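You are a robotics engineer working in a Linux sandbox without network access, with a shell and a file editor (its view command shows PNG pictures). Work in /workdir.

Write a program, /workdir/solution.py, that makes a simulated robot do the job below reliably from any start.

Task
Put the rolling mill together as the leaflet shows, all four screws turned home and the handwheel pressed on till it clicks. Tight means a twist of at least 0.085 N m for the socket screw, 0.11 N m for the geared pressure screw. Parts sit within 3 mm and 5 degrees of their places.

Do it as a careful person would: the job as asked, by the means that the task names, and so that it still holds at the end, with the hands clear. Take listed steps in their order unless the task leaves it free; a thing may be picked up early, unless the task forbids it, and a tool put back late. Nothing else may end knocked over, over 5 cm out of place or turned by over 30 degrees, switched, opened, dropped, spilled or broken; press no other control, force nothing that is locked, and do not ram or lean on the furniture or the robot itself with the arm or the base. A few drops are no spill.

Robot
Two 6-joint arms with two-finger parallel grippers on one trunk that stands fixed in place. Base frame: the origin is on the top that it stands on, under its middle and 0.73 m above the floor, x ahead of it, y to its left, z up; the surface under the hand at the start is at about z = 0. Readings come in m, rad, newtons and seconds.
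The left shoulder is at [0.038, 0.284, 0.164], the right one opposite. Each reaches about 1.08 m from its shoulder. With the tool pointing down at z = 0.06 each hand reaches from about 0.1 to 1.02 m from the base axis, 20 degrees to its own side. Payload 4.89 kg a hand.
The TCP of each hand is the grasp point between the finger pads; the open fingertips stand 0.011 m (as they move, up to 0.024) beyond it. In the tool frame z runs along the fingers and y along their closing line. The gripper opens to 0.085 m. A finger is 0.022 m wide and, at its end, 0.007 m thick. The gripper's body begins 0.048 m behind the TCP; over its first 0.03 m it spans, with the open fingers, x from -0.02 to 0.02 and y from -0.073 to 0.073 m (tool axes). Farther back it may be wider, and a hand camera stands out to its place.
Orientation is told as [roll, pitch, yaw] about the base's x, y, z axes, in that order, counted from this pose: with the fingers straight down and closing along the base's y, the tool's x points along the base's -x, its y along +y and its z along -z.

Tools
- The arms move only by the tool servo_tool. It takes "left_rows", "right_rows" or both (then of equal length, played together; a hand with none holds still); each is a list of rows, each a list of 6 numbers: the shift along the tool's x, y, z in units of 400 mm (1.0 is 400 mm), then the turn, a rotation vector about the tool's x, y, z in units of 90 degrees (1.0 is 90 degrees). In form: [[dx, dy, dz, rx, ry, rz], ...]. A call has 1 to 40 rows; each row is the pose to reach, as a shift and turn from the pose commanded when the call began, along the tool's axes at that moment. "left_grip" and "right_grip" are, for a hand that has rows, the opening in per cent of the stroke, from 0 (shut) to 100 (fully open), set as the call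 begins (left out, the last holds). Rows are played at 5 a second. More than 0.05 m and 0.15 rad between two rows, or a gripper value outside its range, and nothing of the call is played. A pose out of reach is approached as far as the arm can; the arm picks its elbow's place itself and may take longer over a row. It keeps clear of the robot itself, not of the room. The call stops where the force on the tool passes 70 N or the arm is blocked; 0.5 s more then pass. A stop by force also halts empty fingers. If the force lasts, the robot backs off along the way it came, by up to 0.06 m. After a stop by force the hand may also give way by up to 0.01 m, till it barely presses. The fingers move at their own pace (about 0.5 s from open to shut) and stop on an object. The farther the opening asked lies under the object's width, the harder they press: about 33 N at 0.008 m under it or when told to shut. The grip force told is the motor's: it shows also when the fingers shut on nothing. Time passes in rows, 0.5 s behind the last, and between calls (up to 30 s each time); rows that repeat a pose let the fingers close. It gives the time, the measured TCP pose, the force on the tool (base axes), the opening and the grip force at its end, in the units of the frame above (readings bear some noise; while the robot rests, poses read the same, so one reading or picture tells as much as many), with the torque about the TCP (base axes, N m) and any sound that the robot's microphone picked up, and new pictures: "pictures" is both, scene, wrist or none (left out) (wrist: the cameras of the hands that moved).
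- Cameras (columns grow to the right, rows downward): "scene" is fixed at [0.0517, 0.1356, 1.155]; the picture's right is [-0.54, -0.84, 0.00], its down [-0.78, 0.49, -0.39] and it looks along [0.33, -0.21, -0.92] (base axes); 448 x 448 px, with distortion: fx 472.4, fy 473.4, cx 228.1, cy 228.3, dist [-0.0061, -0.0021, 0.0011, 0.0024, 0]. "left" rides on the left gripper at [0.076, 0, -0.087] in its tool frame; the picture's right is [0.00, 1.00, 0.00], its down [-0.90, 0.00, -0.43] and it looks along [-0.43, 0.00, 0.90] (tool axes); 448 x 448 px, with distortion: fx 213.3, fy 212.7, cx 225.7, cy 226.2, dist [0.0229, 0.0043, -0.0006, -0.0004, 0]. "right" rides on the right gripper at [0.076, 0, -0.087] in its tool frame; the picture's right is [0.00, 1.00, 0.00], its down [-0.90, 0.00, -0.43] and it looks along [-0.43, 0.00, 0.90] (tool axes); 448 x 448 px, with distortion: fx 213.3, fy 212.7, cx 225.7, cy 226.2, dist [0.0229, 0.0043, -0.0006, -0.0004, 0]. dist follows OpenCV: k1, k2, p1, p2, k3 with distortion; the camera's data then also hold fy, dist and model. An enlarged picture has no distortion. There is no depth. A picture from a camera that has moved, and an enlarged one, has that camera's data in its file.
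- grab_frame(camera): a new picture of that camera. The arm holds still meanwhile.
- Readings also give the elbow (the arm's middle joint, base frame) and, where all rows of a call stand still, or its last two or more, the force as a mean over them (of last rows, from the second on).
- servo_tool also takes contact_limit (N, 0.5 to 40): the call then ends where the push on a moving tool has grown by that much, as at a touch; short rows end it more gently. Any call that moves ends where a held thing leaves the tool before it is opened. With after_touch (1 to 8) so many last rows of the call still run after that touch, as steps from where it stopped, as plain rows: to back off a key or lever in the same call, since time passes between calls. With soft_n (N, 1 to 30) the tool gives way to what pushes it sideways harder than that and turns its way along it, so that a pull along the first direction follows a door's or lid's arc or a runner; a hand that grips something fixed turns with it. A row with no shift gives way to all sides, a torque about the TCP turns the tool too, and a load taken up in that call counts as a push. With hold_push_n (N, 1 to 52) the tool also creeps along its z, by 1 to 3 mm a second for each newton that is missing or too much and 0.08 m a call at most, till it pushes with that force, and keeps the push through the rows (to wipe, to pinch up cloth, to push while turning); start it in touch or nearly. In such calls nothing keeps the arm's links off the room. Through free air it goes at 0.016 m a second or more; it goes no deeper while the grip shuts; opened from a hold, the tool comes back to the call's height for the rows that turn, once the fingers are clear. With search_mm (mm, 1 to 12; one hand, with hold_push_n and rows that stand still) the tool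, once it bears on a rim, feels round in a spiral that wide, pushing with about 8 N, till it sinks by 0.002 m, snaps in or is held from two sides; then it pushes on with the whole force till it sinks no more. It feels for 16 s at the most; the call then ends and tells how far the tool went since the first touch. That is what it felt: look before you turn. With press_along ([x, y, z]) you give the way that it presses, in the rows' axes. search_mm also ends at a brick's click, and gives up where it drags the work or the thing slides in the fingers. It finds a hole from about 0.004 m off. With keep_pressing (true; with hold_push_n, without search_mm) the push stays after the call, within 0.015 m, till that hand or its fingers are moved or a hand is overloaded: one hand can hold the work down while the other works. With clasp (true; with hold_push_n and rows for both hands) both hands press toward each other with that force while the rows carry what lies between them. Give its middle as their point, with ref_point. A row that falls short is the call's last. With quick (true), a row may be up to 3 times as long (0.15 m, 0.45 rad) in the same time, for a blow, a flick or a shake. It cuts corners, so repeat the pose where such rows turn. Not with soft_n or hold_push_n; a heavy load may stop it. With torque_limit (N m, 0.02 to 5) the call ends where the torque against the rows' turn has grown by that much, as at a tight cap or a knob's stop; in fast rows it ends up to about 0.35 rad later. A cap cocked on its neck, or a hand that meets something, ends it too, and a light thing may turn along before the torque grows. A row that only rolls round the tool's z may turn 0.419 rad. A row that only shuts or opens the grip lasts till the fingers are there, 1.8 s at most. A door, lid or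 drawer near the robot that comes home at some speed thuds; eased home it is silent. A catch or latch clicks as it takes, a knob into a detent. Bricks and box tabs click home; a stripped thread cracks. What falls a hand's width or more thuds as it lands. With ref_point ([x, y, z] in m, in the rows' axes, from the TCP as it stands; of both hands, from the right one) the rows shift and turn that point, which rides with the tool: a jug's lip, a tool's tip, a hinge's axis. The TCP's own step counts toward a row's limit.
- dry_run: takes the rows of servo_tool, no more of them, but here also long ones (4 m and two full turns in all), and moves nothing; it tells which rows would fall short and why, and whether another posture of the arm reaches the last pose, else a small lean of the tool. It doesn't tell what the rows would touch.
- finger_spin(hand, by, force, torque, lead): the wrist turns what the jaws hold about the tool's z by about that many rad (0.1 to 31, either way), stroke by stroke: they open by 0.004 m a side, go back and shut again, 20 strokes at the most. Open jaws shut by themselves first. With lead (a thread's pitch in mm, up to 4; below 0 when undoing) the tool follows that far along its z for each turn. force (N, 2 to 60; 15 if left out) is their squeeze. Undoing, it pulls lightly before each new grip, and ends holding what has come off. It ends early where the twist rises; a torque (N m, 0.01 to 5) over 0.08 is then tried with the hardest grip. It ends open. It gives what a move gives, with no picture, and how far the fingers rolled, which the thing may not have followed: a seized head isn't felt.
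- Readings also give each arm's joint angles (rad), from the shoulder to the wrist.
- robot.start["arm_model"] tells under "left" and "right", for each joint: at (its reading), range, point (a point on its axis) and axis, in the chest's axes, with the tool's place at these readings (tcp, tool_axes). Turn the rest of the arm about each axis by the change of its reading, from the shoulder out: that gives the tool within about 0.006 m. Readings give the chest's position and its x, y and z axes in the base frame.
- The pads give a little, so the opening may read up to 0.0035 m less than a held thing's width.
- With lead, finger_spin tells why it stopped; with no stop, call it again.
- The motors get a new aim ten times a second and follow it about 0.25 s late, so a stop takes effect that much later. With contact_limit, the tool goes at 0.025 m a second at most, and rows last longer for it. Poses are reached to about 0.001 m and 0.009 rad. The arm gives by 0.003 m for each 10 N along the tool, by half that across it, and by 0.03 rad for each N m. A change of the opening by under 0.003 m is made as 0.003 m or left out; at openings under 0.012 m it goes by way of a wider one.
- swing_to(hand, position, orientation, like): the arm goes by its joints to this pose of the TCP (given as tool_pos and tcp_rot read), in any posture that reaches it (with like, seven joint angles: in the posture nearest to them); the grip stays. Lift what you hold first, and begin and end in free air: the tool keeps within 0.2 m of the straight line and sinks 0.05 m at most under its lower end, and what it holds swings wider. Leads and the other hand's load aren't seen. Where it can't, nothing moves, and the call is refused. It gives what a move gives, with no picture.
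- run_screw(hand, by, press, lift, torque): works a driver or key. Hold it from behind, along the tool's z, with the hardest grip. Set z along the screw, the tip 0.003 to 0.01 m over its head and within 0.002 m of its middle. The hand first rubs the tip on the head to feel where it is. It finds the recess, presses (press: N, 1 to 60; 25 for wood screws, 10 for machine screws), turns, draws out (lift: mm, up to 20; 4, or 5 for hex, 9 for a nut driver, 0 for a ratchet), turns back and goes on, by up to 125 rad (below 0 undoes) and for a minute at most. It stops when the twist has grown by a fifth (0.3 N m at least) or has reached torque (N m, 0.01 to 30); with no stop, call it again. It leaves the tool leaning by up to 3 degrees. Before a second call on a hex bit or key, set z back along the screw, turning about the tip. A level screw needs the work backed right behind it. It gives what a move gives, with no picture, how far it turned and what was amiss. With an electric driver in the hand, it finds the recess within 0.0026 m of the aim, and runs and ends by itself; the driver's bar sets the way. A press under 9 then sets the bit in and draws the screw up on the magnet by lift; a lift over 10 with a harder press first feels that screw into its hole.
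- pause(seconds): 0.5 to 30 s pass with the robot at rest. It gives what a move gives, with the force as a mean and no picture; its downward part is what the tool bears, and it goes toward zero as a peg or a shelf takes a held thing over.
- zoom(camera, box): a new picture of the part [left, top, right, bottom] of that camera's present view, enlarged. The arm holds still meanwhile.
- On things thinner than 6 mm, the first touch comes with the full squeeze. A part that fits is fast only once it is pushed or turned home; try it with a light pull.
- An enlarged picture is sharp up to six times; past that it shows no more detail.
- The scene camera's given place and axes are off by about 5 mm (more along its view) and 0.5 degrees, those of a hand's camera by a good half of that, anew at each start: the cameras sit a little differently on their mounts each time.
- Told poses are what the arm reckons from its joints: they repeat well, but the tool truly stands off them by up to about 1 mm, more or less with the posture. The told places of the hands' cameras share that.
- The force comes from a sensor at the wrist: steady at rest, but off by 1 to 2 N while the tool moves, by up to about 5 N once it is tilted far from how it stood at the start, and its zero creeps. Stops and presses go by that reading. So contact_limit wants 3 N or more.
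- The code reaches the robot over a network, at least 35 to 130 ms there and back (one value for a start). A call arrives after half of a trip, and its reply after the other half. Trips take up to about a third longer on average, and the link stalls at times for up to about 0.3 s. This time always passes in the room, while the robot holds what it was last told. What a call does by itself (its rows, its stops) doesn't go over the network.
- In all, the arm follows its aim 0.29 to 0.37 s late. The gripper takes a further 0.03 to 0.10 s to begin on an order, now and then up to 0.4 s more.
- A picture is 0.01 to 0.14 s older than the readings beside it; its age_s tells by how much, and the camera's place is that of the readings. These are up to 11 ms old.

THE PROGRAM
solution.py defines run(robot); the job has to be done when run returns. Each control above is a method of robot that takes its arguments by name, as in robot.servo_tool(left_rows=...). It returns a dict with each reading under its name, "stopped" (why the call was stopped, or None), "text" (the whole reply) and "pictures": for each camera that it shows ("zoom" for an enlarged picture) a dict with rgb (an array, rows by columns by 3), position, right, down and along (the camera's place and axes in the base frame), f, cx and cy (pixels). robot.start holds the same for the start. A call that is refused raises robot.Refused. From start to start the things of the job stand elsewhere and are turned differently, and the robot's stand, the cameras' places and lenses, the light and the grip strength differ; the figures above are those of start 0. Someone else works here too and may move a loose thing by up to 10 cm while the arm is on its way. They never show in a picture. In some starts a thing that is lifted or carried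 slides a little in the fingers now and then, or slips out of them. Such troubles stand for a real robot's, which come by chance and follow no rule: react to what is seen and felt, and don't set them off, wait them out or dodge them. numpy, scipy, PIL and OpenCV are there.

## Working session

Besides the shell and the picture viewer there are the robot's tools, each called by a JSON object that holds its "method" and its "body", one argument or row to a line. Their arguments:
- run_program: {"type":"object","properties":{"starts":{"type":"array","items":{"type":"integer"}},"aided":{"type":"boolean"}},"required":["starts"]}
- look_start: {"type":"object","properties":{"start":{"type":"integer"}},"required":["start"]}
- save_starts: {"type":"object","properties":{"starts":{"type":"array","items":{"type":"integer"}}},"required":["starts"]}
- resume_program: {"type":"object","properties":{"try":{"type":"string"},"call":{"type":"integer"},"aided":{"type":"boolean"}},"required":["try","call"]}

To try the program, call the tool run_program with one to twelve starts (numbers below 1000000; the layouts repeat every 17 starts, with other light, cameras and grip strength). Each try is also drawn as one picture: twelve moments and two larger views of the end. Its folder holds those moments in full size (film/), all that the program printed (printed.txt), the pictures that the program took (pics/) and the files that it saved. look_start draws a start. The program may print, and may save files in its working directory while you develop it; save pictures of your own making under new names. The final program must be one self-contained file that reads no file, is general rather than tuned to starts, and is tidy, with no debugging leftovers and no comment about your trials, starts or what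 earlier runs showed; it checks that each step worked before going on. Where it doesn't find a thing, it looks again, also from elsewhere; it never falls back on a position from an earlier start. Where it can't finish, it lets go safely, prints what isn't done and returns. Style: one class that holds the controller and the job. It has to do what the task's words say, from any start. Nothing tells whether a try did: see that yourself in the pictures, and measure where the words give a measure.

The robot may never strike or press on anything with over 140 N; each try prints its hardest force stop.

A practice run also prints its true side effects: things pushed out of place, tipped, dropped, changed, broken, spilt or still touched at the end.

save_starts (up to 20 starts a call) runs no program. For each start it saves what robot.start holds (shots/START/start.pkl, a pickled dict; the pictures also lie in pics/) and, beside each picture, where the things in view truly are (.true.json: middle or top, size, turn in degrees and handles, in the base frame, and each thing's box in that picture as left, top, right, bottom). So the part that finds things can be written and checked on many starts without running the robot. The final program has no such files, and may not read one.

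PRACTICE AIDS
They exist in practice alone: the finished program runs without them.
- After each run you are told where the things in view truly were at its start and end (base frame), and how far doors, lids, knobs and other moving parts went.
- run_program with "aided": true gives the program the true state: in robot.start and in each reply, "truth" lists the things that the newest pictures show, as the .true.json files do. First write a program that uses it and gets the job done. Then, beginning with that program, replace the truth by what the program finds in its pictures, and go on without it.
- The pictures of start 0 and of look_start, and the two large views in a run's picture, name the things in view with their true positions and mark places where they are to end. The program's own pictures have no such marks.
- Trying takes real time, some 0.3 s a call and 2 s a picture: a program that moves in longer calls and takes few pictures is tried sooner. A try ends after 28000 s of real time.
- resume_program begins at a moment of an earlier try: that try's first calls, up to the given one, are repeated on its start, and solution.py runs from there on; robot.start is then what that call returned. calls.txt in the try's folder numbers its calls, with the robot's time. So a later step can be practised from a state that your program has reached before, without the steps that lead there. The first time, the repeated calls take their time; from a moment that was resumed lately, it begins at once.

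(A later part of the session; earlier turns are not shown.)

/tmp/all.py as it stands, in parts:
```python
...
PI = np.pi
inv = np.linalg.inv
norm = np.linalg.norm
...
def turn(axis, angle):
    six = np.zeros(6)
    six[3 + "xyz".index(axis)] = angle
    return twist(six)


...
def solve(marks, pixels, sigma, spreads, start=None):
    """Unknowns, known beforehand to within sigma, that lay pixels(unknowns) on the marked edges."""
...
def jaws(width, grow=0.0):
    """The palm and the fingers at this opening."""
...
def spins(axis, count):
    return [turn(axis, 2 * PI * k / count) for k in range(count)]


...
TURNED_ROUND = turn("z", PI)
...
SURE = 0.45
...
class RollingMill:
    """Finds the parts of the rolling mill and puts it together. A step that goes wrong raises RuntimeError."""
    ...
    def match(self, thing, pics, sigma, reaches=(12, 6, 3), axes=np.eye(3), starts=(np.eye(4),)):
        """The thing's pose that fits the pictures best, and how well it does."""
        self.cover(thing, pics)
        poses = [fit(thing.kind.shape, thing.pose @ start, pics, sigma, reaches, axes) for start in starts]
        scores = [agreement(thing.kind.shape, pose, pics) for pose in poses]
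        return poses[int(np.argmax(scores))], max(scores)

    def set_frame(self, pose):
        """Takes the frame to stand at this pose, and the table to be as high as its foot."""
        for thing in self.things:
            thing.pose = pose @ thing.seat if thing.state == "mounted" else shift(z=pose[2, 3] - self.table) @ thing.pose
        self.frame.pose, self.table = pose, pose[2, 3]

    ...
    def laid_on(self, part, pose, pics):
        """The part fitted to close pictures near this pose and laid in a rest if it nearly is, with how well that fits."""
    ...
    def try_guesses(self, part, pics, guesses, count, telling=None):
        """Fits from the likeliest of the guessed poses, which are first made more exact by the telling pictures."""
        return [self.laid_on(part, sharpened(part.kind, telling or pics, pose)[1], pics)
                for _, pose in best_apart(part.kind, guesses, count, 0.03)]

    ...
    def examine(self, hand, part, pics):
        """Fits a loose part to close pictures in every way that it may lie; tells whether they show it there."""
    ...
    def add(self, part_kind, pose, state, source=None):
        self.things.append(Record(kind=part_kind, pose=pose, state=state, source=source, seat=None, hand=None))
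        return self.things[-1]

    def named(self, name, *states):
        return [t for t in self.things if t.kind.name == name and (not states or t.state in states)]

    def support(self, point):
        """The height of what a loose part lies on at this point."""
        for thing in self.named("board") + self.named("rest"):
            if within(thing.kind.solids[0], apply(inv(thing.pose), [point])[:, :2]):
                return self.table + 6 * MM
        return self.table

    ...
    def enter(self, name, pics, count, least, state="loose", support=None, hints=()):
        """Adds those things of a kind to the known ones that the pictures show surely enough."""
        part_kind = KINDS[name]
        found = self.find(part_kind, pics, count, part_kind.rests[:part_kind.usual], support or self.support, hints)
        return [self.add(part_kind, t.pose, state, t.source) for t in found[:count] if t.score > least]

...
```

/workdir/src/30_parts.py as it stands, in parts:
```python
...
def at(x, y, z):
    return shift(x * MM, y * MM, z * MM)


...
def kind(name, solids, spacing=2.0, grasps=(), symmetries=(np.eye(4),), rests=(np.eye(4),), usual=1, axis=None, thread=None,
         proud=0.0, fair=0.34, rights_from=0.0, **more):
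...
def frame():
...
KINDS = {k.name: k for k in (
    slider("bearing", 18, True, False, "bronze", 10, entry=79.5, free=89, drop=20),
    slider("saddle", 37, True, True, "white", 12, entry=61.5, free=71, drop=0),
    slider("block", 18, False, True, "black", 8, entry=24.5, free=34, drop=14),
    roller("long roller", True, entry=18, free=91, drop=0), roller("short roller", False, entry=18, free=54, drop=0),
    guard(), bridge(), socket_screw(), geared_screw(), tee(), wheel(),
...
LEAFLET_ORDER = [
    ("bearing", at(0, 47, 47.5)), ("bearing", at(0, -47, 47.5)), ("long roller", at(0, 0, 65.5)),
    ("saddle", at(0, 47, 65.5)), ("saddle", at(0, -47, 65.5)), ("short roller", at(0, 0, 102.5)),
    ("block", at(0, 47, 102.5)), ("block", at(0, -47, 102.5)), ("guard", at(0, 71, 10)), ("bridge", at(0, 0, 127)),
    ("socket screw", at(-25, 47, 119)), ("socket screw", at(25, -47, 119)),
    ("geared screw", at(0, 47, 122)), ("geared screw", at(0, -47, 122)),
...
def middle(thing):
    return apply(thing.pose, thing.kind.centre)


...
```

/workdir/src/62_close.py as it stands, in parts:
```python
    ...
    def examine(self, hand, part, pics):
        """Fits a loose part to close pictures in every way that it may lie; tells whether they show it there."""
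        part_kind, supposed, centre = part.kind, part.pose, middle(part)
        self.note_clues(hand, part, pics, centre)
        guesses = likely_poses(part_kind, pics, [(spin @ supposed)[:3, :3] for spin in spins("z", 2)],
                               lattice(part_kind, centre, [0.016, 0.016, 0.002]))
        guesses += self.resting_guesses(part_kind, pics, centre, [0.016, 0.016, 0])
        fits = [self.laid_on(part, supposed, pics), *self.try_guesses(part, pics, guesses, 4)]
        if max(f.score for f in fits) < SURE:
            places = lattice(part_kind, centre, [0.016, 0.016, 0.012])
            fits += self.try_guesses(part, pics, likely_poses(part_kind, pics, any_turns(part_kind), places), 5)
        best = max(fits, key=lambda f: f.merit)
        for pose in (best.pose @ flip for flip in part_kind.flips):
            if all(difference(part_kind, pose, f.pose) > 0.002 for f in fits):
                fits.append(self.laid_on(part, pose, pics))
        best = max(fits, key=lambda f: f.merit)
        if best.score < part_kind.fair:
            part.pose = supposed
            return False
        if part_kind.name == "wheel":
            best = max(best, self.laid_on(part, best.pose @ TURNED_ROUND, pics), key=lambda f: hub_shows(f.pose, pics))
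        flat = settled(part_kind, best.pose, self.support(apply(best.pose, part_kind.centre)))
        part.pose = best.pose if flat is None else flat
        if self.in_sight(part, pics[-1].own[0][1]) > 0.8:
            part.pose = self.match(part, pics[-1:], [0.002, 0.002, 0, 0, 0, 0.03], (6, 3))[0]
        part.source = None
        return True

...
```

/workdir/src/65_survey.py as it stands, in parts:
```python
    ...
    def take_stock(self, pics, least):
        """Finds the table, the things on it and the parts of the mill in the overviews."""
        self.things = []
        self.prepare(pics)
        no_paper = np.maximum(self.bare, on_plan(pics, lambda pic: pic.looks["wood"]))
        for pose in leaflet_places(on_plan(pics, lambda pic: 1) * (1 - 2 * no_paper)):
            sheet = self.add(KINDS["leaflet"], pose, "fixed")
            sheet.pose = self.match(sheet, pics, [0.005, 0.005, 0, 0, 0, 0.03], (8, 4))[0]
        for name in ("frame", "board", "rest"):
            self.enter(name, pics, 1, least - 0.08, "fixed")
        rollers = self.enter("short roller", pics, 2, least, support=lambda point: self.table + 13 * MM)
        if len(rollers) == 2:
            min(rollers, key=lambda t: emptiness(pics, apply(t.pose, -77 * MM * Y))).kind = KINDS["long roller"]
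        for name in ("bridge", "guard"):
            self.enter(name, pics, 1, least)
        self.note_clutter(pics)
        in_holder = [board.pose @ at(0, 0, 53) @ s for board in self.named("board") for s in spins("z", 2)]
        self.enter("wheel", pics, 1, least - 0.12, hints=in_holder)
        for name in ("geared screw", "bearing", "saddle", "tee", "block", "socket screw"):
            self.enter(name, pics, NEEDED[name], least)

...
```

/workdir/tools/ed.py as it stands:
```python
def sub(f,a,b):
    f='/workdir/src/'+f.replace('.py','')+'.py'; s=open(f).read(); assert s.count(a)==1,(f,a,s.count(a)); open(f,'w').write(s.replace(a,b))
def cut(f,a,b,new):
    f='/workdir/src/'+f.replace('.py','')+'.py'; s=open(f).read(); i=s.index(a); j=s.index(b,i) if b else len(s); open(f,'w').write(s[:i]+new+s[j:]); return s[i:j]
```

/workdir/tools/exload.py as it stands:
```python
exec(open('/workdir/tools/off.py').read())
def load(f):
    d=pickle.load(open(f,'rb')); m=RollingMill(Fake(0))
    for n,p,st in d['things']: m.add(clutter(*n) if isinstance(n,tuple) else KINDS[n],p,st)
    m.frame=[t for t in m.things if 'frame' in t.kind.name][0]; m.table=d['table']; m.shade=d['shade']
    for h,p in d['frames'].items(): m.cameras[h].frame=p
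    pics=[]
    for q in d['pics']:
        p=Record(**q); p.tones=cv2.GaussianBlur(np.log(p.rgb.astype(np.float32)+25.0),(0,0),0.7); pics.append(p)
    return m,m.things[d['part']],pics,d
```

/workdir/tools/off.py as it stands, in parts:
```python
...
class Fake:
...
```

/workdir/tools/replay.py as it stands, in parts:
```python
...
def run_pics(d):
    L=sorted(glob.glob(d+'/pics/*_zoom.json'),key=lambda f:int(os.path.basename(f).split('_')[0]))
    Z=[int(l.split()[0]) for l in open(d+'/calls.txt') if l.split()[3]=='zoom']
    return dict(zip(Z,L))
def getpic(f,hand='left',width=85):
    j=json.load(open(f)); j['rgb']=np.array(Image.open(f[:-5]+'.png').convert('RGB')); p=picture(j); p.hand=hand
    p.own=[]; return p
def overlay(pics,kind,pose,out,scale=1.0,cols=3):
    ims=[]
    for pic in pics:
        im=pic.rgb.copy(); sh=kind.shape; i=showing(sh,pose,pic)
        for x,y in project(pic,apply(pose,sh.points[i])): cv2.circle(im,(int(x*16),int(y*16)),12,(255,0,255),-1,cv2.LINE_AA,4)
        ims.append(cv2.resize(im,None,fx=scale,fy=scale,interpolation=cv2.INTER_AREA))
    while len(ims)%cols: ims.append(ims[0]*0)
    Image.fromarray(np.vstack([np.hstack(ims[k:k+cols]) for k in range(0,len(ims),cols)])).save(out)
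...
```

```bash
cd /workdir; cat > tools/wheel104d.py <<'E'
exec(open('/workdir/tools/replay.py').read())
R=run_pics('/workdir/runs/045_start104'); W=KINDS['wheel']
D=pickle.load(open('/workdir/runs/041_start70/ex_0904.pkl','rb'))
err,fp=pickle.load(open('/tmp/cal104.pkl','rb'))
def world():
    m=RollingMill(Fake(0)); m.table=0.0
    m.frame=m.add(KINDS['bridged frame'],at(378,-80,0),'fixed'); m.cameras['right'].shade=D['shade']['right']
    for name,seat in LEAFLET_ORDER[:13]:
        if name=='bridge': continue
        t=m.add(KINDS[name],m.frame.pose@seat,'mounted'); t.seat=seat
    m.set_frame(fp); return m
def case(flip,dx,dy,dz=0,yaw=0,verbose=False):
    m=world()
    pics=[getpic(R[c],'right') for c in (905,909)]; wide=[getpic(R[c],'right') for c in (904,908)]
    for p in pics+wide: p.own=[(jaws(32,2.0),p.told@inv(m.cameras['right'].mount))]; p.pose=p.told@err
    board=m.add(KINDS['board'],at(436,-274,0)@turn('z',np.radians(-4.5)),'fixed')
    part=m.add(W,at(dx,dy,dz)@board.pose@at(0,0,53)@turn('z',PI*flip+yaw),'loose')
    for w in wide:
        pose,score=m.match(board,[w],[0.005,0.005,0,0,0,0.05],(12,6,3)); 
        if score>board.kind.fair: board.pose=pose
    if verbose:
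        print('board',np.round(board.pose[:3,3]*1000,1),score,board.kind.fair,'support',m.support(middle(part)),W.fair,SURE,W.centre,W.radius)
        old=m.laid_on
        def lo(part,pose,pics):
            f=old(part,pose,pics); print('  from',np.round(pose[:3,3]*1000,1),np.round(pose[:3,1],2),'->',np.round(f.pose[:3,3]*1000,1),np.round(f.pose[:3,1],2),round(f.score,2),round(f.merit,1)); return f
        m.laid_on=lo
    ok=m.examine('right',part,pics); return m,part,pics,ok
if __name__=='__main__':
    for a in ((1,0,-6),(0,0,-6),(0,0,0)):
        m,part,pics,ok=case(*a,verbose=True); print(a,ok,np.round(part.pose[:3,3]*1000,1))
        overlay(pics,W,part.pose,'/tmp/w%d%d.png'%(a[0],-a[2]),1.0,2)
E
python tools/wheel104d.py; python tools/mont.py /tmp/w.png 1 1.0 /tmp/w16.png /tmp/w00.png; sed -n 1,80p src/30_parts.py
```

```text
board [ 434.9 -271.7    0. ] 0.36384507506291897 0.34 support 0.006092976798148107 0.34 0.45 [0. 0. 0.] 0.04809556930623209
  from [ 436. -280.   53.] [-0.08 -1.    0.  ] -> [ 434.6 -284.2   53. ] [-0.2  -0.98 -0.06] 0.07 -52.0
  from [ 444.9 -273.5   67.3] [0.08 1.   0.02] -> [ 441.7 -273.    65.3] [0.07 1.   0.02] 0.48 31.0
  from [ 459.7 -270.4   67.5] [-0. -1.  0.] -> [ 458.8 -267.1   66.3] [ 0.04 -0.99 -0.13] 0.14 -39.6
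  from [ 464.5 -270.4   57.9] [ 0.02 -1.    0.  ] -> [ 462.9 -266.9   58.7] [ 0.04 -0.99 -0.14] 0.14 -42.4
  from [ 442.7 -272.6   52.8] [0.64 0.76 0.08] -> [ 443.9 -272.6   51.6] [0.63 0.76 0.12] 0.05 -57.6
  from [ 441.7 -273.    65.3] [-0.07 -1.   -0.02] -> [ 441.7 -272.9   62.7] [-0.07 -1.   -0.02] 0.47 32.6
  from [ 441.7 -273.    65.3] [-0.07 -1.   -0.02] -> [ 441.7 -272.9   62.7] [-0.07 -1.   -0.02] 0.47 32.6
  from [ 441.7 -272.9   62.7] [0.07 1.   0.02] -> [ 441.8 -272.9   62.5] [0.07 1.   0.02] 0.5 35.2
(1, 0, -6) True [ 441.8 -272.6   62.5]
board [ 434.9 -271.7    0. ] 0.35758437894718526 0.34 support 0.006092976798148107 0.34 0.45 [0. 0. 0.] 0.04809556930623209
  from [ 436. -280.   53.] [0.08 1.   0.  ] -> [ 435.4 -280.3   53.1] [0.12 0.98 0.13] 0.12 -39.4
  from [ 436.3 -270.4   62.6] [0.   1.   0.04] -> [ 435.4 -272.9   58. ] [0.07 1.   0.  ] 0.57 61.1
  from [ 450.8 -272.    67.7] [-0.   -1.   -0.04] -> [ 451.9 -273.6   67.7] [-0.07 -1.   -0.02] 0.38 12.4
  from [ 450.5 -275.2   57.7] [0.06 1.   0.04] -> [ 449.9 -273.3   57.7] [0.07 1.   0.02] 0.47 24.5
  from [ 441.5 -272.    67.7] [-0.06 -1.   -0.04] -> [ 441.8 -271.9   66. ] [-0.05 -1.   -0.03] 0.34 17.6
  from [ 435.4 -272.9   58. ] [-0.07 -1.   -0.  ] -> [ 433.3 -272.8   53.3] [-0.07 -1.   -0.  ] 0.6 62.4
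  from [ 435.4 -272.9   58. ] [-0.07 -1.   -0.  ] -> [ 433.3 -272.8   53.3] [-0.07 -1.   -0.  ] 0.6 62.4
  from [ 433.3 -272.8   53.3] [0.07 1.   0.  ] -> [ 433.5 -272.8   53.2] [0.07 1.   0.  ] 0.67 89.0
(0, 0, -6) True [ 433.9 -272.9   53.1]
board [ 434.8 -271.7    0. ] 0.37158526551707133 0.34 support 0.006092976798148107 0.34 0.45 [0. 0. 0.] 0.04809556930623209
  from [ 436. -274.   53.] [0.08 1.   0.  ] -> [ 433.5 -272.8   53.2] [0.07 1.   0.  ] 0.67 89.9
  from [ 455.2 -274.    62.6] [0.08 1.   0.04] -> [ 453.8 -273.5   63.2] [0.07 1.   0.02] 0.46 13.9
  from [ 460.6 -270.9   68. ] [-0.04 -0.99 -0.12] -> [ 461.2 -270.3   67.4] [-0.03 -1.   -0.09] 0.26 -21.8
  from [ 445.7 -274.    67.4] [0.06 1.   0.04] -> [ 445.2 -273.2   65.4] [0.07 1.   0.02] 0.47 29.1
  from [ 451.7 -266.2   53.9] [-0.22 -0.96 -0.19] -> [ 452.4 -267.1   53. ] [-0.2  -0.96 -0.19] 0.09 -49.3
  from [ 433.5 -272.8   53.2] [-0.07 -1.   -0.  ] -> [ 433.3 -272.8   53.3] [-0.07 -1.   -0.  ] 0.6 66.3
  from [ 433.5 -272.8   53.2] [-0.07 -1.   -0.  ] -> [ 433.3 -272.8   53.3] [-0.07 -1.   -0.  ] 0.6 66.3
(0, 0, 0) True [ 433.9 -272.9   53.1]
# ---------------------------------------------------------------- the mill and what stands around it (mm)

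X, Y, Z = np.eye(3)
SIDE_ON = turn("x", PI / 2)
ALONG_Y = turn("x", -PI / 2)


def at(x, y, z):
    return shift(x * MM, y * MM, z * MM)


def spins(axis, count):
    return [turn(axis, 2 * PI * k / count) for k in range(count)]


def grips(centre, across, toward, width, depths, leans, mounts=False, cost=0.0, asides=(0,)):
    """Grasps that close along across, the fingertips a depth past centre, leaned (degrees) about the closing line."""
    found = []
    for lean, (rank, depth), aside, sign in itertools.product(leans, enumerate(depths), asides, (1, -1)):
        z = apply(twist([0, 0, 0, *across * np.radians(lean)]), toward)
        pose = at(*centre + z * (depth - fingertip(width)) + aside * cross(across, z))
        pose[:3, :3] = np.column_stack([cross(sign * across, z), sign * across, z])
        found.append(Record(pose=pose, width=width, mounts=mounts,
                            cost=cost + 0.4 * rank + abs(aside) / 10 + mounts * abs(lean) / 30))
    return found


def grounded(solids, pose):
    """The pose raised or lowered till the solids just stand on z = 0."""
    return shift(z=-apply(pose, edges_of(solids)[:, :3])[:, 2].min()) @ pose


def kind(name, solids, spacing=2.0, grasps=(), symmetries=(np.eye(4),), rests=(np.eye(4),), usual=1, axis=None, thread=None,
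         proud=0.0, fair=0.34, rights_from=0.0, **more):
    bulk = body(solids, 6)
    low, high = bulk.points.min(0), bulk.points.max(0)
    rests = [grounded(solids, rest) for rest in rests]
    grasps = sorted(grasps, key=lambda grasp: grasp.cost)
    largest = sorted(solids, key=lambda s: -np.ptp(s.a, axis=0).prod() * (s.z1 - s.z0))
    tones = list(dict.fromkeys(s.tone for s in largest if s.tone not in ("mixed", "air")))
    main = largest[0].pose @ shift(*(largest[0].a.min(0) + largest[0].a.max(0)) / 2, (largest[0].z0 + largest[0].z1) / 2)
    pivot = shift(*main[:3, 3])
    flips = [pivot @ turn(axis, PI) @ inv(pivot) for axis in "xyz"]
    return Record(name=name, flips=flips, solids=solids, shape=model(solids, spacing), bulk=bulk, centre=(low + high) / 2,
                  radius=norm(bulk.points - (low + high) / 2, axis=1).max(), grasps=grasps, symmetries=symmetries,
                  rests=rests, usual=usual, axis=axis, thread=thread, proud=proud, fair=fair, rights_from=rights_from,
                  tones=tones, **more)


ALL_ROUND = range(-180, 180, 15)
OFF_CENTRE = (0, -7, 7)
UPSIDE_DOWN = turn("y", PI)
TURNED_ROUND = turn("z", PI)
ON_SIX_SIDES = [np.eye(4), turn("y", PI / 2), turn("x", PI / 2), UPSIDE_DOWN]


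def slider(name, height, top, bottom, tone, hold, **more):
    """One of the flanged blocks that slide between the posts; its grooves run along y."""
    arc = circle(7.4, n=16)[:9]

    def outline(half):
        return [(-half, 0), *(arc[::-1] if bottom else []), (half, 0),
                (half, height), *(arc * [1, -1] + [0, height] if top else []), (-half, height)]

    solids = [prism(outline(13), -9.6, 9.6, tone, SIDE_ON), prism(outline(17), 9.6, 15.5, tone, SIDE_ON),
              prism(outline(17), -15.5, -9.6, tone, SIDE_ON)]
    middle = Z * height / 2
    grasps = grips(Z * height, Y, -Z, 31, [hold], [0], True) + grips(middle, Y, -Z, 31, [4, 0, -4], ALL_ROUND)
    grasps += grips(middle + 10 * Y, X, -Z, 34, [4, 0, -4], ALL_ROUND, cost=1.0)
    for (a, b), side in itertools.product(itertools.permutations(np.diag([34, 31, height]), 2), (1, -1)):
        diagonal, edge = a + side * b, cross(a / norm(a), b / norm(b))
        grasps += grips(middle, diagonal / norm(diagonal), edge, norm(diagonal), [2], range(-45, 46, 15), cost=2.0)
    flips = [np.eye(4)] + [at(0, 0, height) @ turn("x", PI)] * (top and bottom)
    return kind(name, solids, 1.5, grasps, [s @ f for s in spins("z", 2) for f in flips],
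                ON_SIX_SIDES[:3 if top and bottom else 4], **more)


def roller(name, stub, **more):
    solids = [rod(18, -30, 30, "steel", ALONG_Y), rod(7, -66, 65, "steel", ALONG_Y),
              rod(19.5, 65, 77, "black", ALONG_Y)] + [rod(6, -87, -66, "steel", ALONG_Y)] * stub
```

View /tmp/w.png

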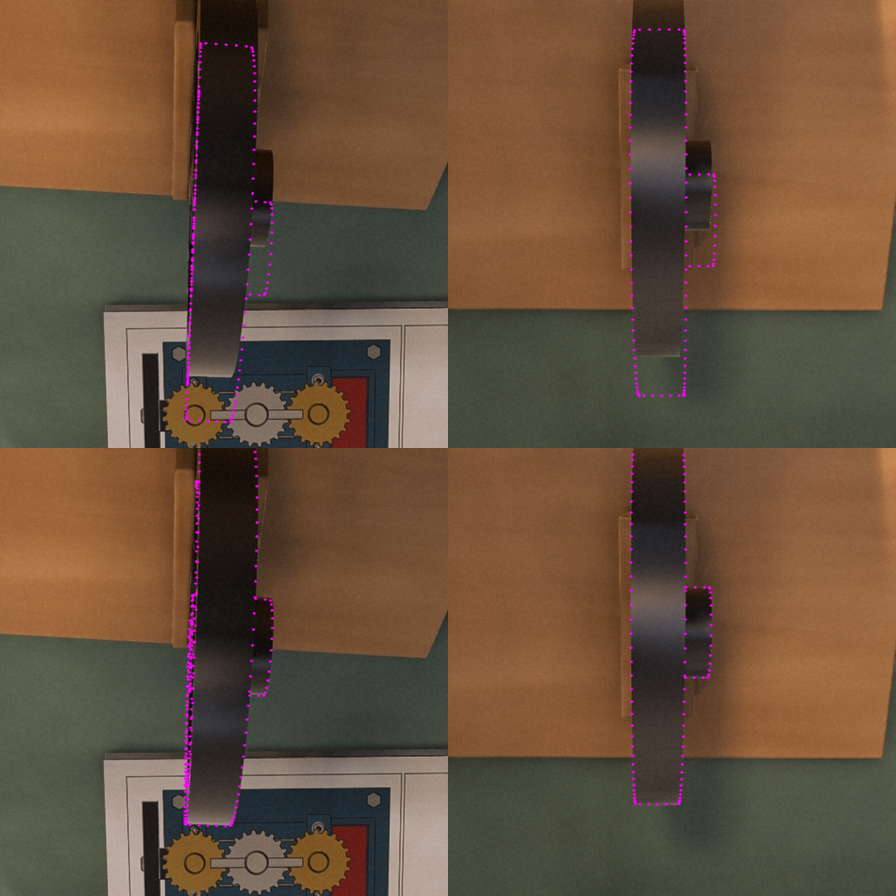

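```bash
cd /workdir; cat > tools/wheel104e.py <<'E'
__name__='x'
exec(open('/workdir/tools/wheel104d.py').read())
pics=[getpic(R[c],'right') for c in (905,909)]
A=np.zeros((3,3));b=np.zeros(3)
for p in pics:
    P=p.told; d=P[:3,:3]@np.r_[(np.array([224,224])-p.centre)/p.f,1]; d/=norm(d); M=np.eye(3)-np.outer(d,d); A+=M; b+=M@P[:3,3]
sup=np.linalg.solve(A,b)*1000; print('supposed',sup)
off=sup-[436,-274,53]
new_hub=hub_shows
for mode in (0,1):
    hub_shows=new_hub if mode else (lambda p,q:0)
    for flip in (0,1):
        for j in ((0,0,0),(1,1,0),(-1,-1,0),(0,0,2),(0,0,-2)):
            m,part,pics,ok=case(flip,*(off+j)); print(mode,flip,j,ok,int(np.sign(part.pose[1,1])),np.round(part.pose[:3,3]*1000,1))
E
python tools/wheel104e.py; sed -n 1,84p src/65_survey.py;  sed -n 110,190p src/65_survey.py
```

```text
supposed [ 447.13 -271.31   53.65]
0 0 (0, 0, 0) True 1 [ 442.9 -272.8   56.6]
0 0 (1, 1, 0) True 1 [ 433.5 -272.5   58. ]
0 0 (-1, -1, 0) True 1 [ 433.9 -272.9   53.1]
0 0 (0, 0, 2) True -1 [ 432.6 -272.3   57.3]
0 0 (0, 0, -2) True 1 [ 433.9 -272.9   53.1]
0 1 (0, 0, 0) True 1 [ 441.9 -272.7   58.4]
0 1 (1, 1, 0) True 1 [ 444.3 -273.    57.3]
0 1 (-1, -1, 0) True 1 [ 433.9 -272.9   53.1]
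0 1 (0, 0, 2) True 1 [ 441.9 -272.7   58.8]
0 1 (0, 0, -2) True 1 [ 433.9 -272.9   53.1]
1 0 (0, 0, 0) True 1 [ 442.9 -272.8   56.6]
1 0 (1, 1, 0) True 1 [ 433.5 -272.5   58. ]
1 0 (-1, -1, 0) True 1 [ 433.9 -272.9   53.1]
1 0 (0, 0, 2) True 1 [ 433.9 -272.9   53.1]
1 0 (0, 0, -2) True 1 [ 433.9 -272.9   53.1]
1 1 (0, 0, 0) True 1 [ 441.9 -272.7   58.4]
1 1 (1, 1, 0) True 1 [ 444.3 -273.    57.3]
1 1 (-1, -1, 0) True 1 [ 433.9 -272.9   53.1]
1 1 (0, 0, 2) True 1 [ 441.9 -272.7   58.8]
1 1 (0, 0, -2) True 1 [ 433.9 -272.9   53.1]
    # ------------------------------------------------------------ finding things

    def overview(self, x, y):
        """A picture of the table from high above this point, or None if the hand can't get there."""
        hand = HANDS[int(y < 0)]
        if not self.travel(hand, upright(x, y, 0.45)):
            return None
        if self.width(hand) < 80:
            self.fingers(hand, 85)
        tiles = [self.enlarge(hand, column, row, 70) for row in (70, 194) for column in (90, 224, 358)]
        for tile, arm in itertools.product(tiles, HANDS):
            tile.own += upper_arm(arm, self.tool(arm))
        return from_above(tiles)

    def add(self, part_kind, pose, state, source=None):
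        self.things.append(Record(kind=part_kind, pose=pose, state=state, source=source, seat=None, hand=None))
        return self.things[-1]

    def named(self, name, *states):
        return [t for t in self.things if t.kind.name == name and (not states or t.state in states)]

    def support(self, point):
        """The height of what a loose part lies on at this point."""
        for thing in self.named("board") + self.named("rest"):
            if within(thing.kind.solids[0], apply(inv(thing.pose), [point])[:, :2]):
                return self.table + 6 * MM
        return self.table

    def prepare(self, pics):
        """Sorts the overviews' pixels by material and notes which can show something that stands on the table."""
        shade = table_shade(pics)
        for pic in pics:
            sort_tones(pic, shade)
        for hand, camera in self.cameras.items():
            camera.shade = table_shade([pic for pic in pics if pic.hand == hand] or pics)
        if not self.things:
            self.bare = on_plan(pics, lambda pic: pic.looks["table"])
            self.outline = table_outline(self.bare)
            self.wall = np.sort(self.outline[:, 0])[2] - 0.004
        for pic in pics:
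            above_table = silhouette([([prism(self.outline / MM, 0, 60, "air")], np.eye(4))], pic)
            pic.region = cv2.dilate(above_table, np.ones((25, 25), np.uint8))

    def find(self, part_kind, pics, count, rests, support, hints=()):
        """Where the pictures show things of this kind that aren't known yet, the surest first."""
        for pic in pics:
            weigh_evidence(part_kind, pic, [t for t in self.things if t.state != "lost"])
        hints = [(1.0, pose, min(pics, key=lambda p: norm(p.pose[:3, 3] - pose[:3, 3]))) for pose in hints]
        hints += [(score, pose, pic) for pic in pics for score, pose in sightings(part_kind, pic, support, rests)]
        tried, rated, found = [], [], []
        for _, pose, source in sorted(hints, key=lambda hint: -hint[0]):
            if len(tried) < 8 * count and all(difference(part_kind, pose, other) > 0.025 for other in tried):
                tried.append(pose)
                rated.append(self.rate(Record(kind=part_kind, pose=pose, source=source), pics))
        for thing in sorted(rated, key=lambda t: -t.score):
            if all(norm(middle(thing) - middle(other)) > 0.7 * part_kind.radius for other in found):
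                found.append(thing)
        return found

    def rate(self, thing, pics):
        """Fits a sighted thing to its picture and scores how well the nearest pictures bear it out."""
        def shows(pic):
            column, row = project(pic, middle(thing)).astype(int)
            return 0 <= row < len(pic.free) and 0 <= column < len(pic.free[0]) and pic.free[row, column] \
                and not any(hidden(solids, apply(inv(pose), [middle(thing)]), apply(inv(pose), pic.pose[:3, 3]))[0]
                            for solids, pose in pic.covers)

        self.cover(thing, pics)
        views = sorted((p for p in pics if p is thing.source or shows(p)), key=lambda p: norm(p.pose[:3, 3] - middle(thing)))
        shape, scores = thing.kind.shape, []
        thing.pose = fit(shape, thing.pose, [thing.source], [0.003, 0.003, 0, 0, 0, 0.1], (5, 3))
        for pic in views[:3]:
            outline, there = stencil_match(thing.kind, thing.pose, pic, 2 + int(8 * pic.scale))
            there = fit(shape, there, [pic], [0.002, 0.002, 0, 0, 0, 0.02], (4, 3))
            scores += [outline, agreement(shape, there, [pic])]
        thing.score = np.sum(scores) / (len(scores) + 0.5)
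        return thing

    def enter(self, name, pics, count, least, state="loose", support=None, hints=()):
        """Adds those things of a kind to the known ones that the pictures show surely enough."""
        part_kind = KINDS[name]
        found = self.find(part_kind, pics, count, part_kind.rests[:part_kind.usual], support or self.support, hints)
        return [self.add(part_kind, t.pose, state, t.source) for t in found[:count] if t.score > least]

        for pose, size in clutter_places(in_view * on_table * (1 - self.bare)):
            if distances(self.scenery(), pose[None, :3, 3]).min() > 0.05:
                self.add(clutter(*size), pose, "fixed")

    def trim_clutter(self):
        """Gives up the wide berth round things that have no part in the job, since a part may have rolled up to them."""
        for thing in self.named("clutter"):
            thing.kind = thing.kind.trimmed

    def survey(self):
        """Looks the table over, and once more from other places if something is missing."""
        pics = []
        for places, least in zip(OVERVIEWS, (0.41, 0.3)):
            pics += filter(None, (self.overview(x, y) for x, y in places))
            self.take_stock(pics, least)
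            if self.named("frame") and self.named("board") and all(len(self.named(n)) == c for n, c in NEEDED.items()):
                break
        if not self.named("frame"):
            raise RuntimeError("the mill's frame is not to be seen")
        self.frame = self.named("frame")[0]
        for name, count in NEEDED.items():
            for _ in range(count - len(self.named(name))):
                self.add(KINDS[name], self.frame.pose, "lost")

    def search_table(self, part, pics, ruled_out):
        """Goes to see where the overviews may show the part; tells whether it is at one of these places."""
        self.prepare(pics)
        for guess in self.find(part.kind, pics, 2, part.kind.rests, self.support, [part.pose])[:3]:
            if guess.score > 0.15 and all(norm(middle(guess) - place) > 0.012 for place in ruled_out):
                ruled_out.append(middle(guess))
                part.pose, part.source = guess.pose, guess.source
                with contextlib.suppress(RuntimeError):
                    if self.inspect(part):
                        return True
        return False

    def search_mill(self, part):
        """Looks for the part on the mill and close by it, however it may lie; tells whether it is there."""
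        centre, pics = apply(self.frame.pose, [0, 0.01, 0.06]), []
        hand, radius = self.hand_for(centre), part.kind.radius
        self.use(hand)
        for yaw, tilt in ((-1.6, 0.45), (0.0, 0.45), (1.6, 0.45), (2.6, 0.1)):
            if self.travel(hand, viewpoint(centre, 0.3, yaw, tilt)):
                pics.append(self.snap(hand, centre, 0.15))
        places = lattice(part.kind, centre + 0.03 * Z, [0.1, 0.13, 0.09], 0.004)
        world, thinnest = self.scenery(part), np.ptp(part.kind.bulk.points, axis=0).min() / 2
        room = np.minimum(np.concatenate([distances(world, some).min(0) for some in np.array_split(places, 100)]), places[:, 2])
        places, turns, fits = places[(room > 0.6 * thinnest) & (room < 0.8 * radius)], any_turns(part.kind), []
        self.note_clues(hand, part, pics, centre)
        for pair in itertools.combinations(pics, 2):
            guesses = likely_poses(part.kind, pair, turns[::len(turns) // 700 + 1], places)
            fits += self.try_guesses(part, pics, guesses, 3, pair)
        for pic in pics:
            fits += self.try_guesses(part, pics, self.resting_guesses(part.kind, [pic], centre, [0.12, 0.15, 0]), 4, [pic])
        if part.seat is not None:
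            at_seat = shift(*self.way_in(part.kind) * part.kind.proud * MM) @ self.frame.pose @ part.seat
            fits.append(self.laid_on(part, at_seat, pics))
        for _, part.pose in best_apart(part.kind, [(f.merit, f.pose) for f in fits if f.score > 0.25], 2, 0.04):
            if self.inspect(part):
                return True
        return False

    def search(self, part):
        """Looks for a part that is no longer where it was: near there and on the mill first, then all over the table."""
        last, pics, ruled_out = part.pose, [], []
        x, y = np.clip(middle(part)[0] + 0.04, 0.27, 0.5), middle(part)[1]
        rounds = [[(x, y - 0.1), (x, y + 0.1)], *OVERVIEWS]
        rounds.insert(int(norm((middle(part) - middle(self.frame))[:2]) > 0.09), None)
        for places in rounds:
            pics += filter(None, (self.overview(*place) for place in places or ()))
            if places is OVERVIEWS[-1]:
                self.trim_clutter()
            if self.search_table(part, pics, ruled_out) if places and pics else self.search_mill(part):
                part.state = "loose"
                return
            part.pose = last
        raise RuntimeError(f"the {part.kind.name} is not to be found")
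```

```bash
cd /workdir; cat > /tmp/e1.py <<'E'
exec(open('/workdir/tools/ed.py').read())
sub('65_survey','''        in_holder = [board.pose @ at(0, 0, 53) @ s for board in self.named("board") for s in spins("z", 2)]
        self.enter("wheel", pics, 1, least - 0.12, hints=in_holder)
''','''        self.enter("wheel", pics, 1, least - 0.12, hints=self.in_holder())
''')
sub('65_survey','''    def prepare(self, pics):''','''    def in_holder(self):
        """The two ways that the wheel can stand in its holder."""
        return [board.pose @ at(0, 0, 53) @ spin for board in self.named("board") for spin in spins("z", 2)]

    def prepare(self, pics):''')
sub('62_close','''        fits = [self.laid_on(part, supposed, pics), *self.try_guesses(part, pics, guesses, 4)]
''','''        starts = [supposed] + [pose for pose in self.in_holder() if wheel and norm(pose[:3, 3] - centre) < 0.04]
        fits = [self.laid_on(part, pose, pics) for pose in starts] + self.try_guesses(part, pics, guesses, 4)
''')
sub('62_close','''        part_kind, supposed, centre = part.kind, part.pose, middle(part)
''','''        part_kind, supposed, centre, is_wheel = part.kind, part.pose, middle(part), part.kind.name == "wheel"
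''')
sub('62_close','if wheel and norm','if is_wheel and norm')
sub('62_close','''        if part_kind.name == "wheel":
            best''','''        if is_wheel:
            best''')
E
python /tmp/e1.py; cat tools/off.py | head -30; cat build.sh; python tools/wheel104e.py; cat tools/hubtest.py tools/hubtest2.py
```

```text
import sys,os,pickle,time
sys.path.insert(0,'/workdir/tools'); os.makedirs('/tmp/off',exist_ok=True)
import glob
open('/tmp/all.py','w').write(''.join(open(f).read() for f in sorted(glob.glob('/workdir/src/[0-9]*.py'))))
exec(compile(open('/tmp/all.py').read(),'/tmp/all.py','exec'))
import dev
from dev import Image
class Fake:
    Refused=ValueError
    def __init__(s,k=0): s.start=pickle.load(open(f'/workdir/shots/{k}/start.pkl','rb'))
    def dry_run(s,**kw): return {}
Dev=dev.attach(globals())
def new(k=0,resume=None):
    os.chdir('/tmp/off'); return Dev(Fake(k),resume)
#!/bin/bash
# build.sh FOOTER  -> solution.py
cd /workdir; cat src/[0-9]*.py > solution.py; cat "$1" >> solution.py; python -c "
import importlib.util as u; s=u.spec_from_file_location('s','/workdir/solution.py'); m=u.module_from_spec(s); s.loader.exec_module(m)"
supposed [ 447.13 -271.31   53.65]
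0 0 (0, 0, 0) True 1 [ 433.9 -272.9   53.1]
0 0 (1, 1, 0) True 1 [ 433.9 -272.9   53.1]
0 0 (-1, -1, 0) True 1 [ 433.9 -272.9   53.1]
0 0 (0, 0, 2) True 1 [ 433.9 -272.9   53.1]
0 0 (0, 0, -2) True 1 [ 433.9 -272.9   53.1]
0 1 (0, 0, 0) True 1 [ 433.9 -272.9   53.1]
0 1 (1, 1, 0) True 1 [ 433.9 -272.9   53.1]
0 1 (-1, -1, 0) True 1 [ 433.9 -272.9   53.1]
0 1 (0, 0, 2) True 1 [ 433.9 -272.9   53.1]
0 1 (0, 0, -2) True 1 [ 433.9 -272.9   53.1]
1 0 (0, 0, 0) True 1 [ 433.9 -272.9   53.1]
1 0 (1, 1, 0) True 1 [ 433.9 -272.9   53.1]
1 0 (-1, -1, 0) True 1 [ 433.9 -272.9   53.1]
1 0 (0, 0, 2) True 1 [ 433.9 -272.9   53.1]
1 0 (0, 0, -2) True 1 [ 433.9 -272.9   53.1]
1 1 (0, 0, 0) True 1 [ 433.9 -272.9   53.1]
1 1 (1, 1, 0) True 1 [ 433.9 -272.9   53.1]
1 1 (-1, -1, 0) True 1 [ 433.9 -272.9   53.1]
1 1 (0, 0, 2) True 1 [ 433.9 -272.9   53.1]
1 1 (0, 0, -2) True 1 [ 433.9 -272.9   53.1]
exec(open('/workdir/tools/replay.py').read()); exec(open('/workdir/tools/exload.py').read().split('\n',1)[1])
W=KINDS['wheel']; FL=turn('z',PI)
def edge(pose,pics):
    g,t=borne_out(W.shape,pose,pics,lambda k:k.weight*(W.shape.points[k.seen,1]>7*MM)); return g,t
def region(pose,pics):
    a=[];b=[]
    for pic in pics:
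        A,B=(silhouette([(W.solids,p)],pic) for p in (pose,pose@FL)); cov=silhouette(pic.own,pic); k=np.ones((7,7),np.uint8)
        both=(A&B&~cov)>0
        if both.sum()<50: continue
        own=np.median(pic.tones[both],axis=0); like=norm(pic.tones-own,axis=2)<0.8
        a+=list(like[cv2.erode(A&(1-B)&(1-cov),k)>0]); b+=list(like[cv2.erode(B&(1-A)&(1-cov),k)>0])
    return '%.2f(%d) %.2f(%d)'%(np.mean(a or [0]),len(a),np.mean(b or [0]),len(b))
def report(label,m,part,pics,pose,hand=False):
    rs=[]
    for p in (pose,pose@FL):
        if hand:
            part.pose=p; q,s=m.match(part,pics,[0.003,0.002,0.003,0.03,0.06,0.05],(24,12,6,3)); rs.append(Record(pose=q,merit=s*100))
        else: rs.append(m.laid_on(part,p,pics))
    es=[edge(r.pose,pics) for r in rs]; v=[g-0.3*t for g,t in es]; k=int(v[1]>v[0])
    same=edge(rs[1-k].pose@FL,pics)
    print(label,'hub',rs[k].pose[:3,1].round(1),'merit %.0f %.0f'%(rs[k].merit,rs[1-k].merit),'edge %.1f/%.1f %.1f/%.1f margin %.1f'%(*es[k],*es[1-k],abs(v[0]-v[1])),'unfitted %.1f'%(same[0]-0.3*same[1]-v[1-k]),'reg',region(rs[k].pose,pics),flush=True)
if sys.argv[1]=='dev':
    for f in pickle.load(open('/tmp/hubset.pkl','rb')):
        try: m,part,pics,d=load(f)
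        except Exception as e: continue
        if '038' in f and not f.endswith(('1673.pkl','1101.pkl','1763.pkl','1111.pkl','1751.pkl')): continue
        m.set_frame=lambda p:None
        if not isinstance(d['shade'],dict): continue
        m.cameras[pics[0].hand].shade=d['shade'][pics[0].hand]
        if m.examine(pics[0].hand,part,pics): report(f[14:-4],m,part,pics,part.pose)
else:
    H={0:(462,-292,1),2:(435,-270,-4),8:(478,-276,-1),1:(481,-680,0),4:(481,-480,0),5:(481,-480,0),6:(481,-580,0),10:(481,-580,0),11:(481,-330,0)}
    FY={1:-480,4:-280,5:-280,6:-380,10:-380,11:-130}
    for d in sorted(glob.glob('/workdir/runs/04[02345]_start*')):
        lay=int(d.split('start')[-1])%17; x,y,a=H.get(lay,(481,-280,0)); pose=at(x,y-4,53)@turn('z',np.radians(a)); fy=FY.get(lay,-80)
        R=run_pics(d); m=RollingMill(Fake(0)); m.set_frame=lambda p:None; m.frame=m.add(KINDS['bridged frame'],at(378,fy,0),'fixed')
        m.add(KINDS['board'],pose@at(0,0,-53),'fixed'); part=m.add(W,pose,'loose')
        def aimed(f,t,tol):
            j=json.load(open(f)); v=np.array(t)-j['position']; z=v@j['along']
            return z>0 and np.hypot(j['cx']+j['f']*(v@j['right'])/z-224,j['cy']+j['f']*(v@j['down'])/z-224)*z/j['f']<tol and 0.06<224*z/j['f']<0.095
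        C=[c for c in R if c>700 and aimed(R[c],pose[:3,3],0.015)][:4]
        if not C: continue
        def P(c,w):
            p=getpic(R[c],'right'); p.own=[]; return p
        pics=[P(c,32) for c in C]; report(d[14:]+' L%d %d'%(lay,len(C)),m,part,pics,pose)
        hp=at(378,fy-80-36,65.5); I=[c for c in R if C[-1]<c<C[-1]+14 and aimed(R[c],hp[:3,3],0.012)][:1]
        if I: report('      in hand %d'%I[0],m,part,[P(I[0],12)],hp,True)
exec(open('/workdir/tools/replay.py').read()); exec(open('/workdir/tools/exload.py').read().split('\n',1)[1])
W=KINDS['wheel']; FL=turn('z',PI)
def edge(pose,pics):
    g,t=borne_out(W.shape,pose,pics,lambda k:k.weight*(W.shape.points[k.seen,1]>7*MM)); return g,t
def region(pose,pics):
    a=[];b=[]
    for pic in pics:
        A,B=(silhouette([(W.solids,p)],pic) for p in (pose,pose@FL)); cov=silhouette(pic.own,pic); k=np.ones((7,7),np.uint8)
        both=(A&B&~cov)>0
        if both.sum()<50: continue
        own=np.median(pic.tones[both],axis=0); like=norm(pic.tones-own,axis=2)<0.8
        a+=list(like[cv2.erode(A&(1-B)&(1-cov),k)>0]); b+=list(like[cv2.erode(B&(1-A)&(1-cov),k)>0])
    return '%.2f(%d) %.2f(%d)'%(np.mean(a or [0]),len(a),np.mean(b or [0]),len(b))
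def report(label,m,part,pics,pose,hand=False):
    rs=[]
    for p in (pose,pose@FL):
        if hand:
            part.pose=p; q,s=m.match(part,pics,[0.003,0.002,0.003,0.03,0.06,0.05],(24,12,6,3)); rs.append(Record(pose=q,merit=s*100))
        else: rs.append(m.laid_on(part,p,pics))
    es=[edge(r.pose,pics) for r in rs]; v=[g-0.3*t for g,t in es]; k=int(v[1]>v[0])
    same=edge(rs[1-k].pose@FL,pics)
    print(label,'hub',rs[k].pose[:3,1].round(1),'merit %.0f %.0f'%(rs[k].merit,rs[1-k].merit),'edge %.1f/%.1f %.1f/%.1f margin %.1f'%(*es[k],*es[1-k],abs(v[0]-v[1])),'unfitted %.1f'%(same[0]-0.3*same[1]-v[1-k]),'reg',region(rs[k].pose,pics),flush=True)
if sys.argv[1]=='dev':
    for f in pickle.load(open('/tmp/hubset.pkl','rb')):
        try: m,part,pics,d=load(f)
        except Exception as e: continue
        if '038' in f and not f.endswith(('1673.pkl','1101.pkl','1763.pkl','1111.pkl','1751.pkl')): continue
        m.set_frame=lambda p:None
        if not isinstance(d['shade'],dict): continue
        m.cameras[pics[0].hand].shade=d['shade'][pics[0].hand]
        if m.examine(pics[0].hand,part,pics): report(f[14:-4],m,part,pics,part.pose)
else:
    H={0:(462,-292,1),2:(435,-270,-4),8:(478,-276,-1),1:(481,-680,0),4:(481,-480,0),5:(481,-480,0),6:(481,-580,0),10:(481,-580,0),11:(481,-330,0)}
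    FY={1:-480,4:-280,5:-280,6:-380,10:-380,11:-130}
    for d in sorted(glob.glob('/workdir/runs/04[02345]_start*')):
        lay=int(d.split('start')[-1])%17; x,y,a=H.get(lay,(481,-280,0)); pose=at(x,y-4,53)@turn('z',np.radians(a)); fy=FY.get(lay,-80)
        R=run_pics(d); m=RollingMill(Fake(0)); m.set_frame=lambda p:None; m.frame=m.add(KINDS['bridged frame'],at(378,fy,0),'fixed')
        m.add(KINDS['board'],pose@at(0,0,-53),'fixed'); part=m.add(W,pose,'loose')
        def aimed(f,t,tol):
            j=json.load(open(f)); v=np.array(t)-j['position']; z=v@j['along']
            return z>0 and np.hypot(j['cx']+j['f']*(v@j['right'])/z-224,j['cy']+j['f']*(v@j['down'])/z-224)*z/j['f']<tol and 0.05<224*z/j['f']<0.095
        C=[c for c in R if c>700 and aimed(R[c],pose[:3,3],0.015)][:4]
        if not C: continue
        def P(c,w):
            p=getpic(R[c],'right'); p.own=[(jaws(w,2.0),p.told@inv(m.cameras['right'].mount))]; return p
        pass
        hp=at(378,fy-80-36,65.5); I=[c for c in R if C[-1]<c<C[-1]+16 and aimed(R[c],hp[:3,3],0.03)][:1]
        if I: report(d[14:]+' in hand %d'%I[0],m,part,[P(I[0],12)],hp,True)
```

```bash
cd /workdir; cat > tools/wheelstress.py <<'E'
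exec(open('/workdir/tools/replay.py').read())
W=KINDS['wheel']; D=pickle.load(open('/workdir/runs/041_start70/ex_0904.pkl','rb')); rng=np.random.default_rng(int(sys.argv[1]))
H={0:(462,-292,1),2:(435,-270,-4),8:(478,-276,-1),1:(481,-680,0),4:(481,-480,0),5:(481,-480,0),6:(481,-580,0),10:(481,-580,0),11:(481,-330,0)}
FY={1:-480,4:-280,5:-280,6:-380,10:-380,11:-130}
for d in sorted(glob.glob('/workdir/runs/04[02345]_start*'))[int(sys.argv[1])::4]:
    lay=int(d.split('start')[-1])%17; x,y,a=H.get(lay,(481,-280,0)); pose=at(x,y-4,53)@turn('z',np.radians(a)); fy=FY.get(lay,-80)
    R=run_pics(d)
    def aimed(f,t,tol):
        j=json.load(open(f)); v=np.array(t)-j['position']; z=v@j['along']
        return z>0 and np.hypot(j['cx']+j['f']*(v@j['right'])/z-224,j['cy']+j['f']*(v@j['down'])/z-224)*z/j['f']<tol and 0.06<224*z/j['f']<0.095
    C=[c for c in R if c>700 and aimed(R[c],pose[:3,3],0.022)][:4]; C=[c for c in C if c<C[0]+10]
    if not C: print(d[14:],'none'); continue
    out=[]
    for k in range(6):
        m=RollingMill(Fake(0)); m.table=0.0; m.set_frame=lambda p:None; m.frame=m.add(KINDS['bridged frame'],at(378,fy,0),'fixed'); m.cameras['right'].shade=D['shade']['right']
        pics=[getpic(R[c],'right') for c in C]
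        for p in pics: p.own=[(jaws(32,2.0),p.told@inv(m.cameras['right'].mount))]
        m.add(KINDS['board'],at(*rng.normal(0,2,2),0)@pose@at(0,0,-53),'fixed')
        part=m.add(W,pose@at(rng.uniform(-16,16),rng.uniform(-5,5),0)@turn('z',PI*(k%2)+rng.normal(0,0.05)),'loose')
        ok=m.examine('right',part,pics); out.append([*part.pose[:3,3]*1000,np.sign(part.pose[1,1])*ok,hub_shows(part.pose,pics)-hub_shows(part.pose@TURNED_ROUND,pics)])
    out=np.array(out); print(d[14:],'L%d'%lay,len(C),'pos',out[:,:3].mean(0).round(1),'spread',np.ptp(out[:,:3],axis=0).round(1),'side',out[:,3],'margin',out[:,4].min().round(1),flush=True)
E
nproc; for k in 0 1 2 3; do OMP_NUM_THREADS=1 python tools/wheelstress.py $k > /tmp/ws$k.txt 2>&1 & sleep 1; done; wait; cat /tmp/ws?.txt
```

```text
2
040_start68 L0 2 pos [ 462.7 -298.    53. ] spread [0. 0. 0.] side [1. 1. 1. 1. 1. 1.] margin 12.6
042_start102 L0 2 pos [ 457.8 -296.3   53. ] spread [0. 0. 0.] side [1. 1. 1. 1. 1. 1.] margin 12.1
043_start105 L3 2 pos [ 480.2 -282.8   53. ] spread [0.1 0.  0. ] side [1. 1. 1. 1. 1. 1.] margin 15.8
044_start111 L9 2 pos [ 485.  -284.2   53. ] spread [0. 0. 0.] side [1. 1. 1. 1. 1. 1.] margin 10.0
045_start104 L2 1 pos [ 436.4 -274.4   53. ] spread [0.1 0.  0. ] side [1. 1. 1. 1. 1. 1.] margin 7.8
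045_start116 L14 2 pos [ 483.7 -281.7   53. ] spread [1.8 0.  0. ] side [1. 1. 1. 1. 1. 1.] margin 11.7
040_start74 none
042_start103 L1 2 pos [ 483.  -685.8   53. ] spread [0. 0. 0.] side [1. 1. 1. 1. 1. 1.] margin 14.2
043_start107 L5 3 pos [ 481.6 -484.5   53. ] spread [0. 0. 0.] side [1. 1. 1. 1. 1. 1.] margin 28.2
044_start113 L11 2 pos [ 481.2 -335.6   53. ] spread [0. 0. 0.] side [1. 1. 1. 1. 1. 1.] margin 14.8
045_start108 L6 2 pos [ 481.5 -582.2   53. ] spread [0. 0. 0.] side [1. 1. 1. 1. 1. 1.] margin 20.7
040_start75 L7 2 pos [ 480.7 -284.2   53. ] spread [0. 0. 0.] side [1. 1. 1. 1. 1. 1.] margin 16.3
042_start106 L4 3 pos [ 478.1 -482.    53. ] spread [0.  0.1 0. ] side [1. 1. 1. 1. 1. 1.] margin -4.2
043_start109 L7 2 pos [ 480.7 -285.4   53. ] spread [0. 0. 0.] side [1. 1. 1. 1. 1. 1.] margin 15.0
044_start114 L12 2 pos [ 481.7 -287.1   53. ] spread [0. 0. 0.] side [1. 1. 1. 1. 1. 1.] margin 15.6
045_start110 L8 2 pos [ 476.4 -280.7   53. ] spread [0. 0. 0.] side [1. 1. 1. 1. 1. 1.] margin 9.1
040_start82 L14 2 pos [ 482.  -284.4   53. ] spread [0.1 0.  0. ] side [1. 1. 1. 1. 1. 1.] margin 13.4
042_start118 L16 2 pos [ 481.3 -285.6   53. ] spread [0. 0. 0.] side [1. 1. 1. 1. 1. 1.] margin 20.7
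043_start117 L15 2 pos [ 480.5 -283.6   53. ] spread [0. 0. 0.] side [1. 1. 1. 1. 1. 1.] margin 9.2
044_start115 L13 2 pos [ 479.1 -286.    53. ] spread [0. 0. 0.] side [1. 1. 1. 1. 1. 1.] margin 16.7
045_start112 L10 2 pos [ 481.9 -585.1   53. ] spread [0. 0. 0.] side [1. 1. 1. 1. 1. 1.] margin 23.1
```

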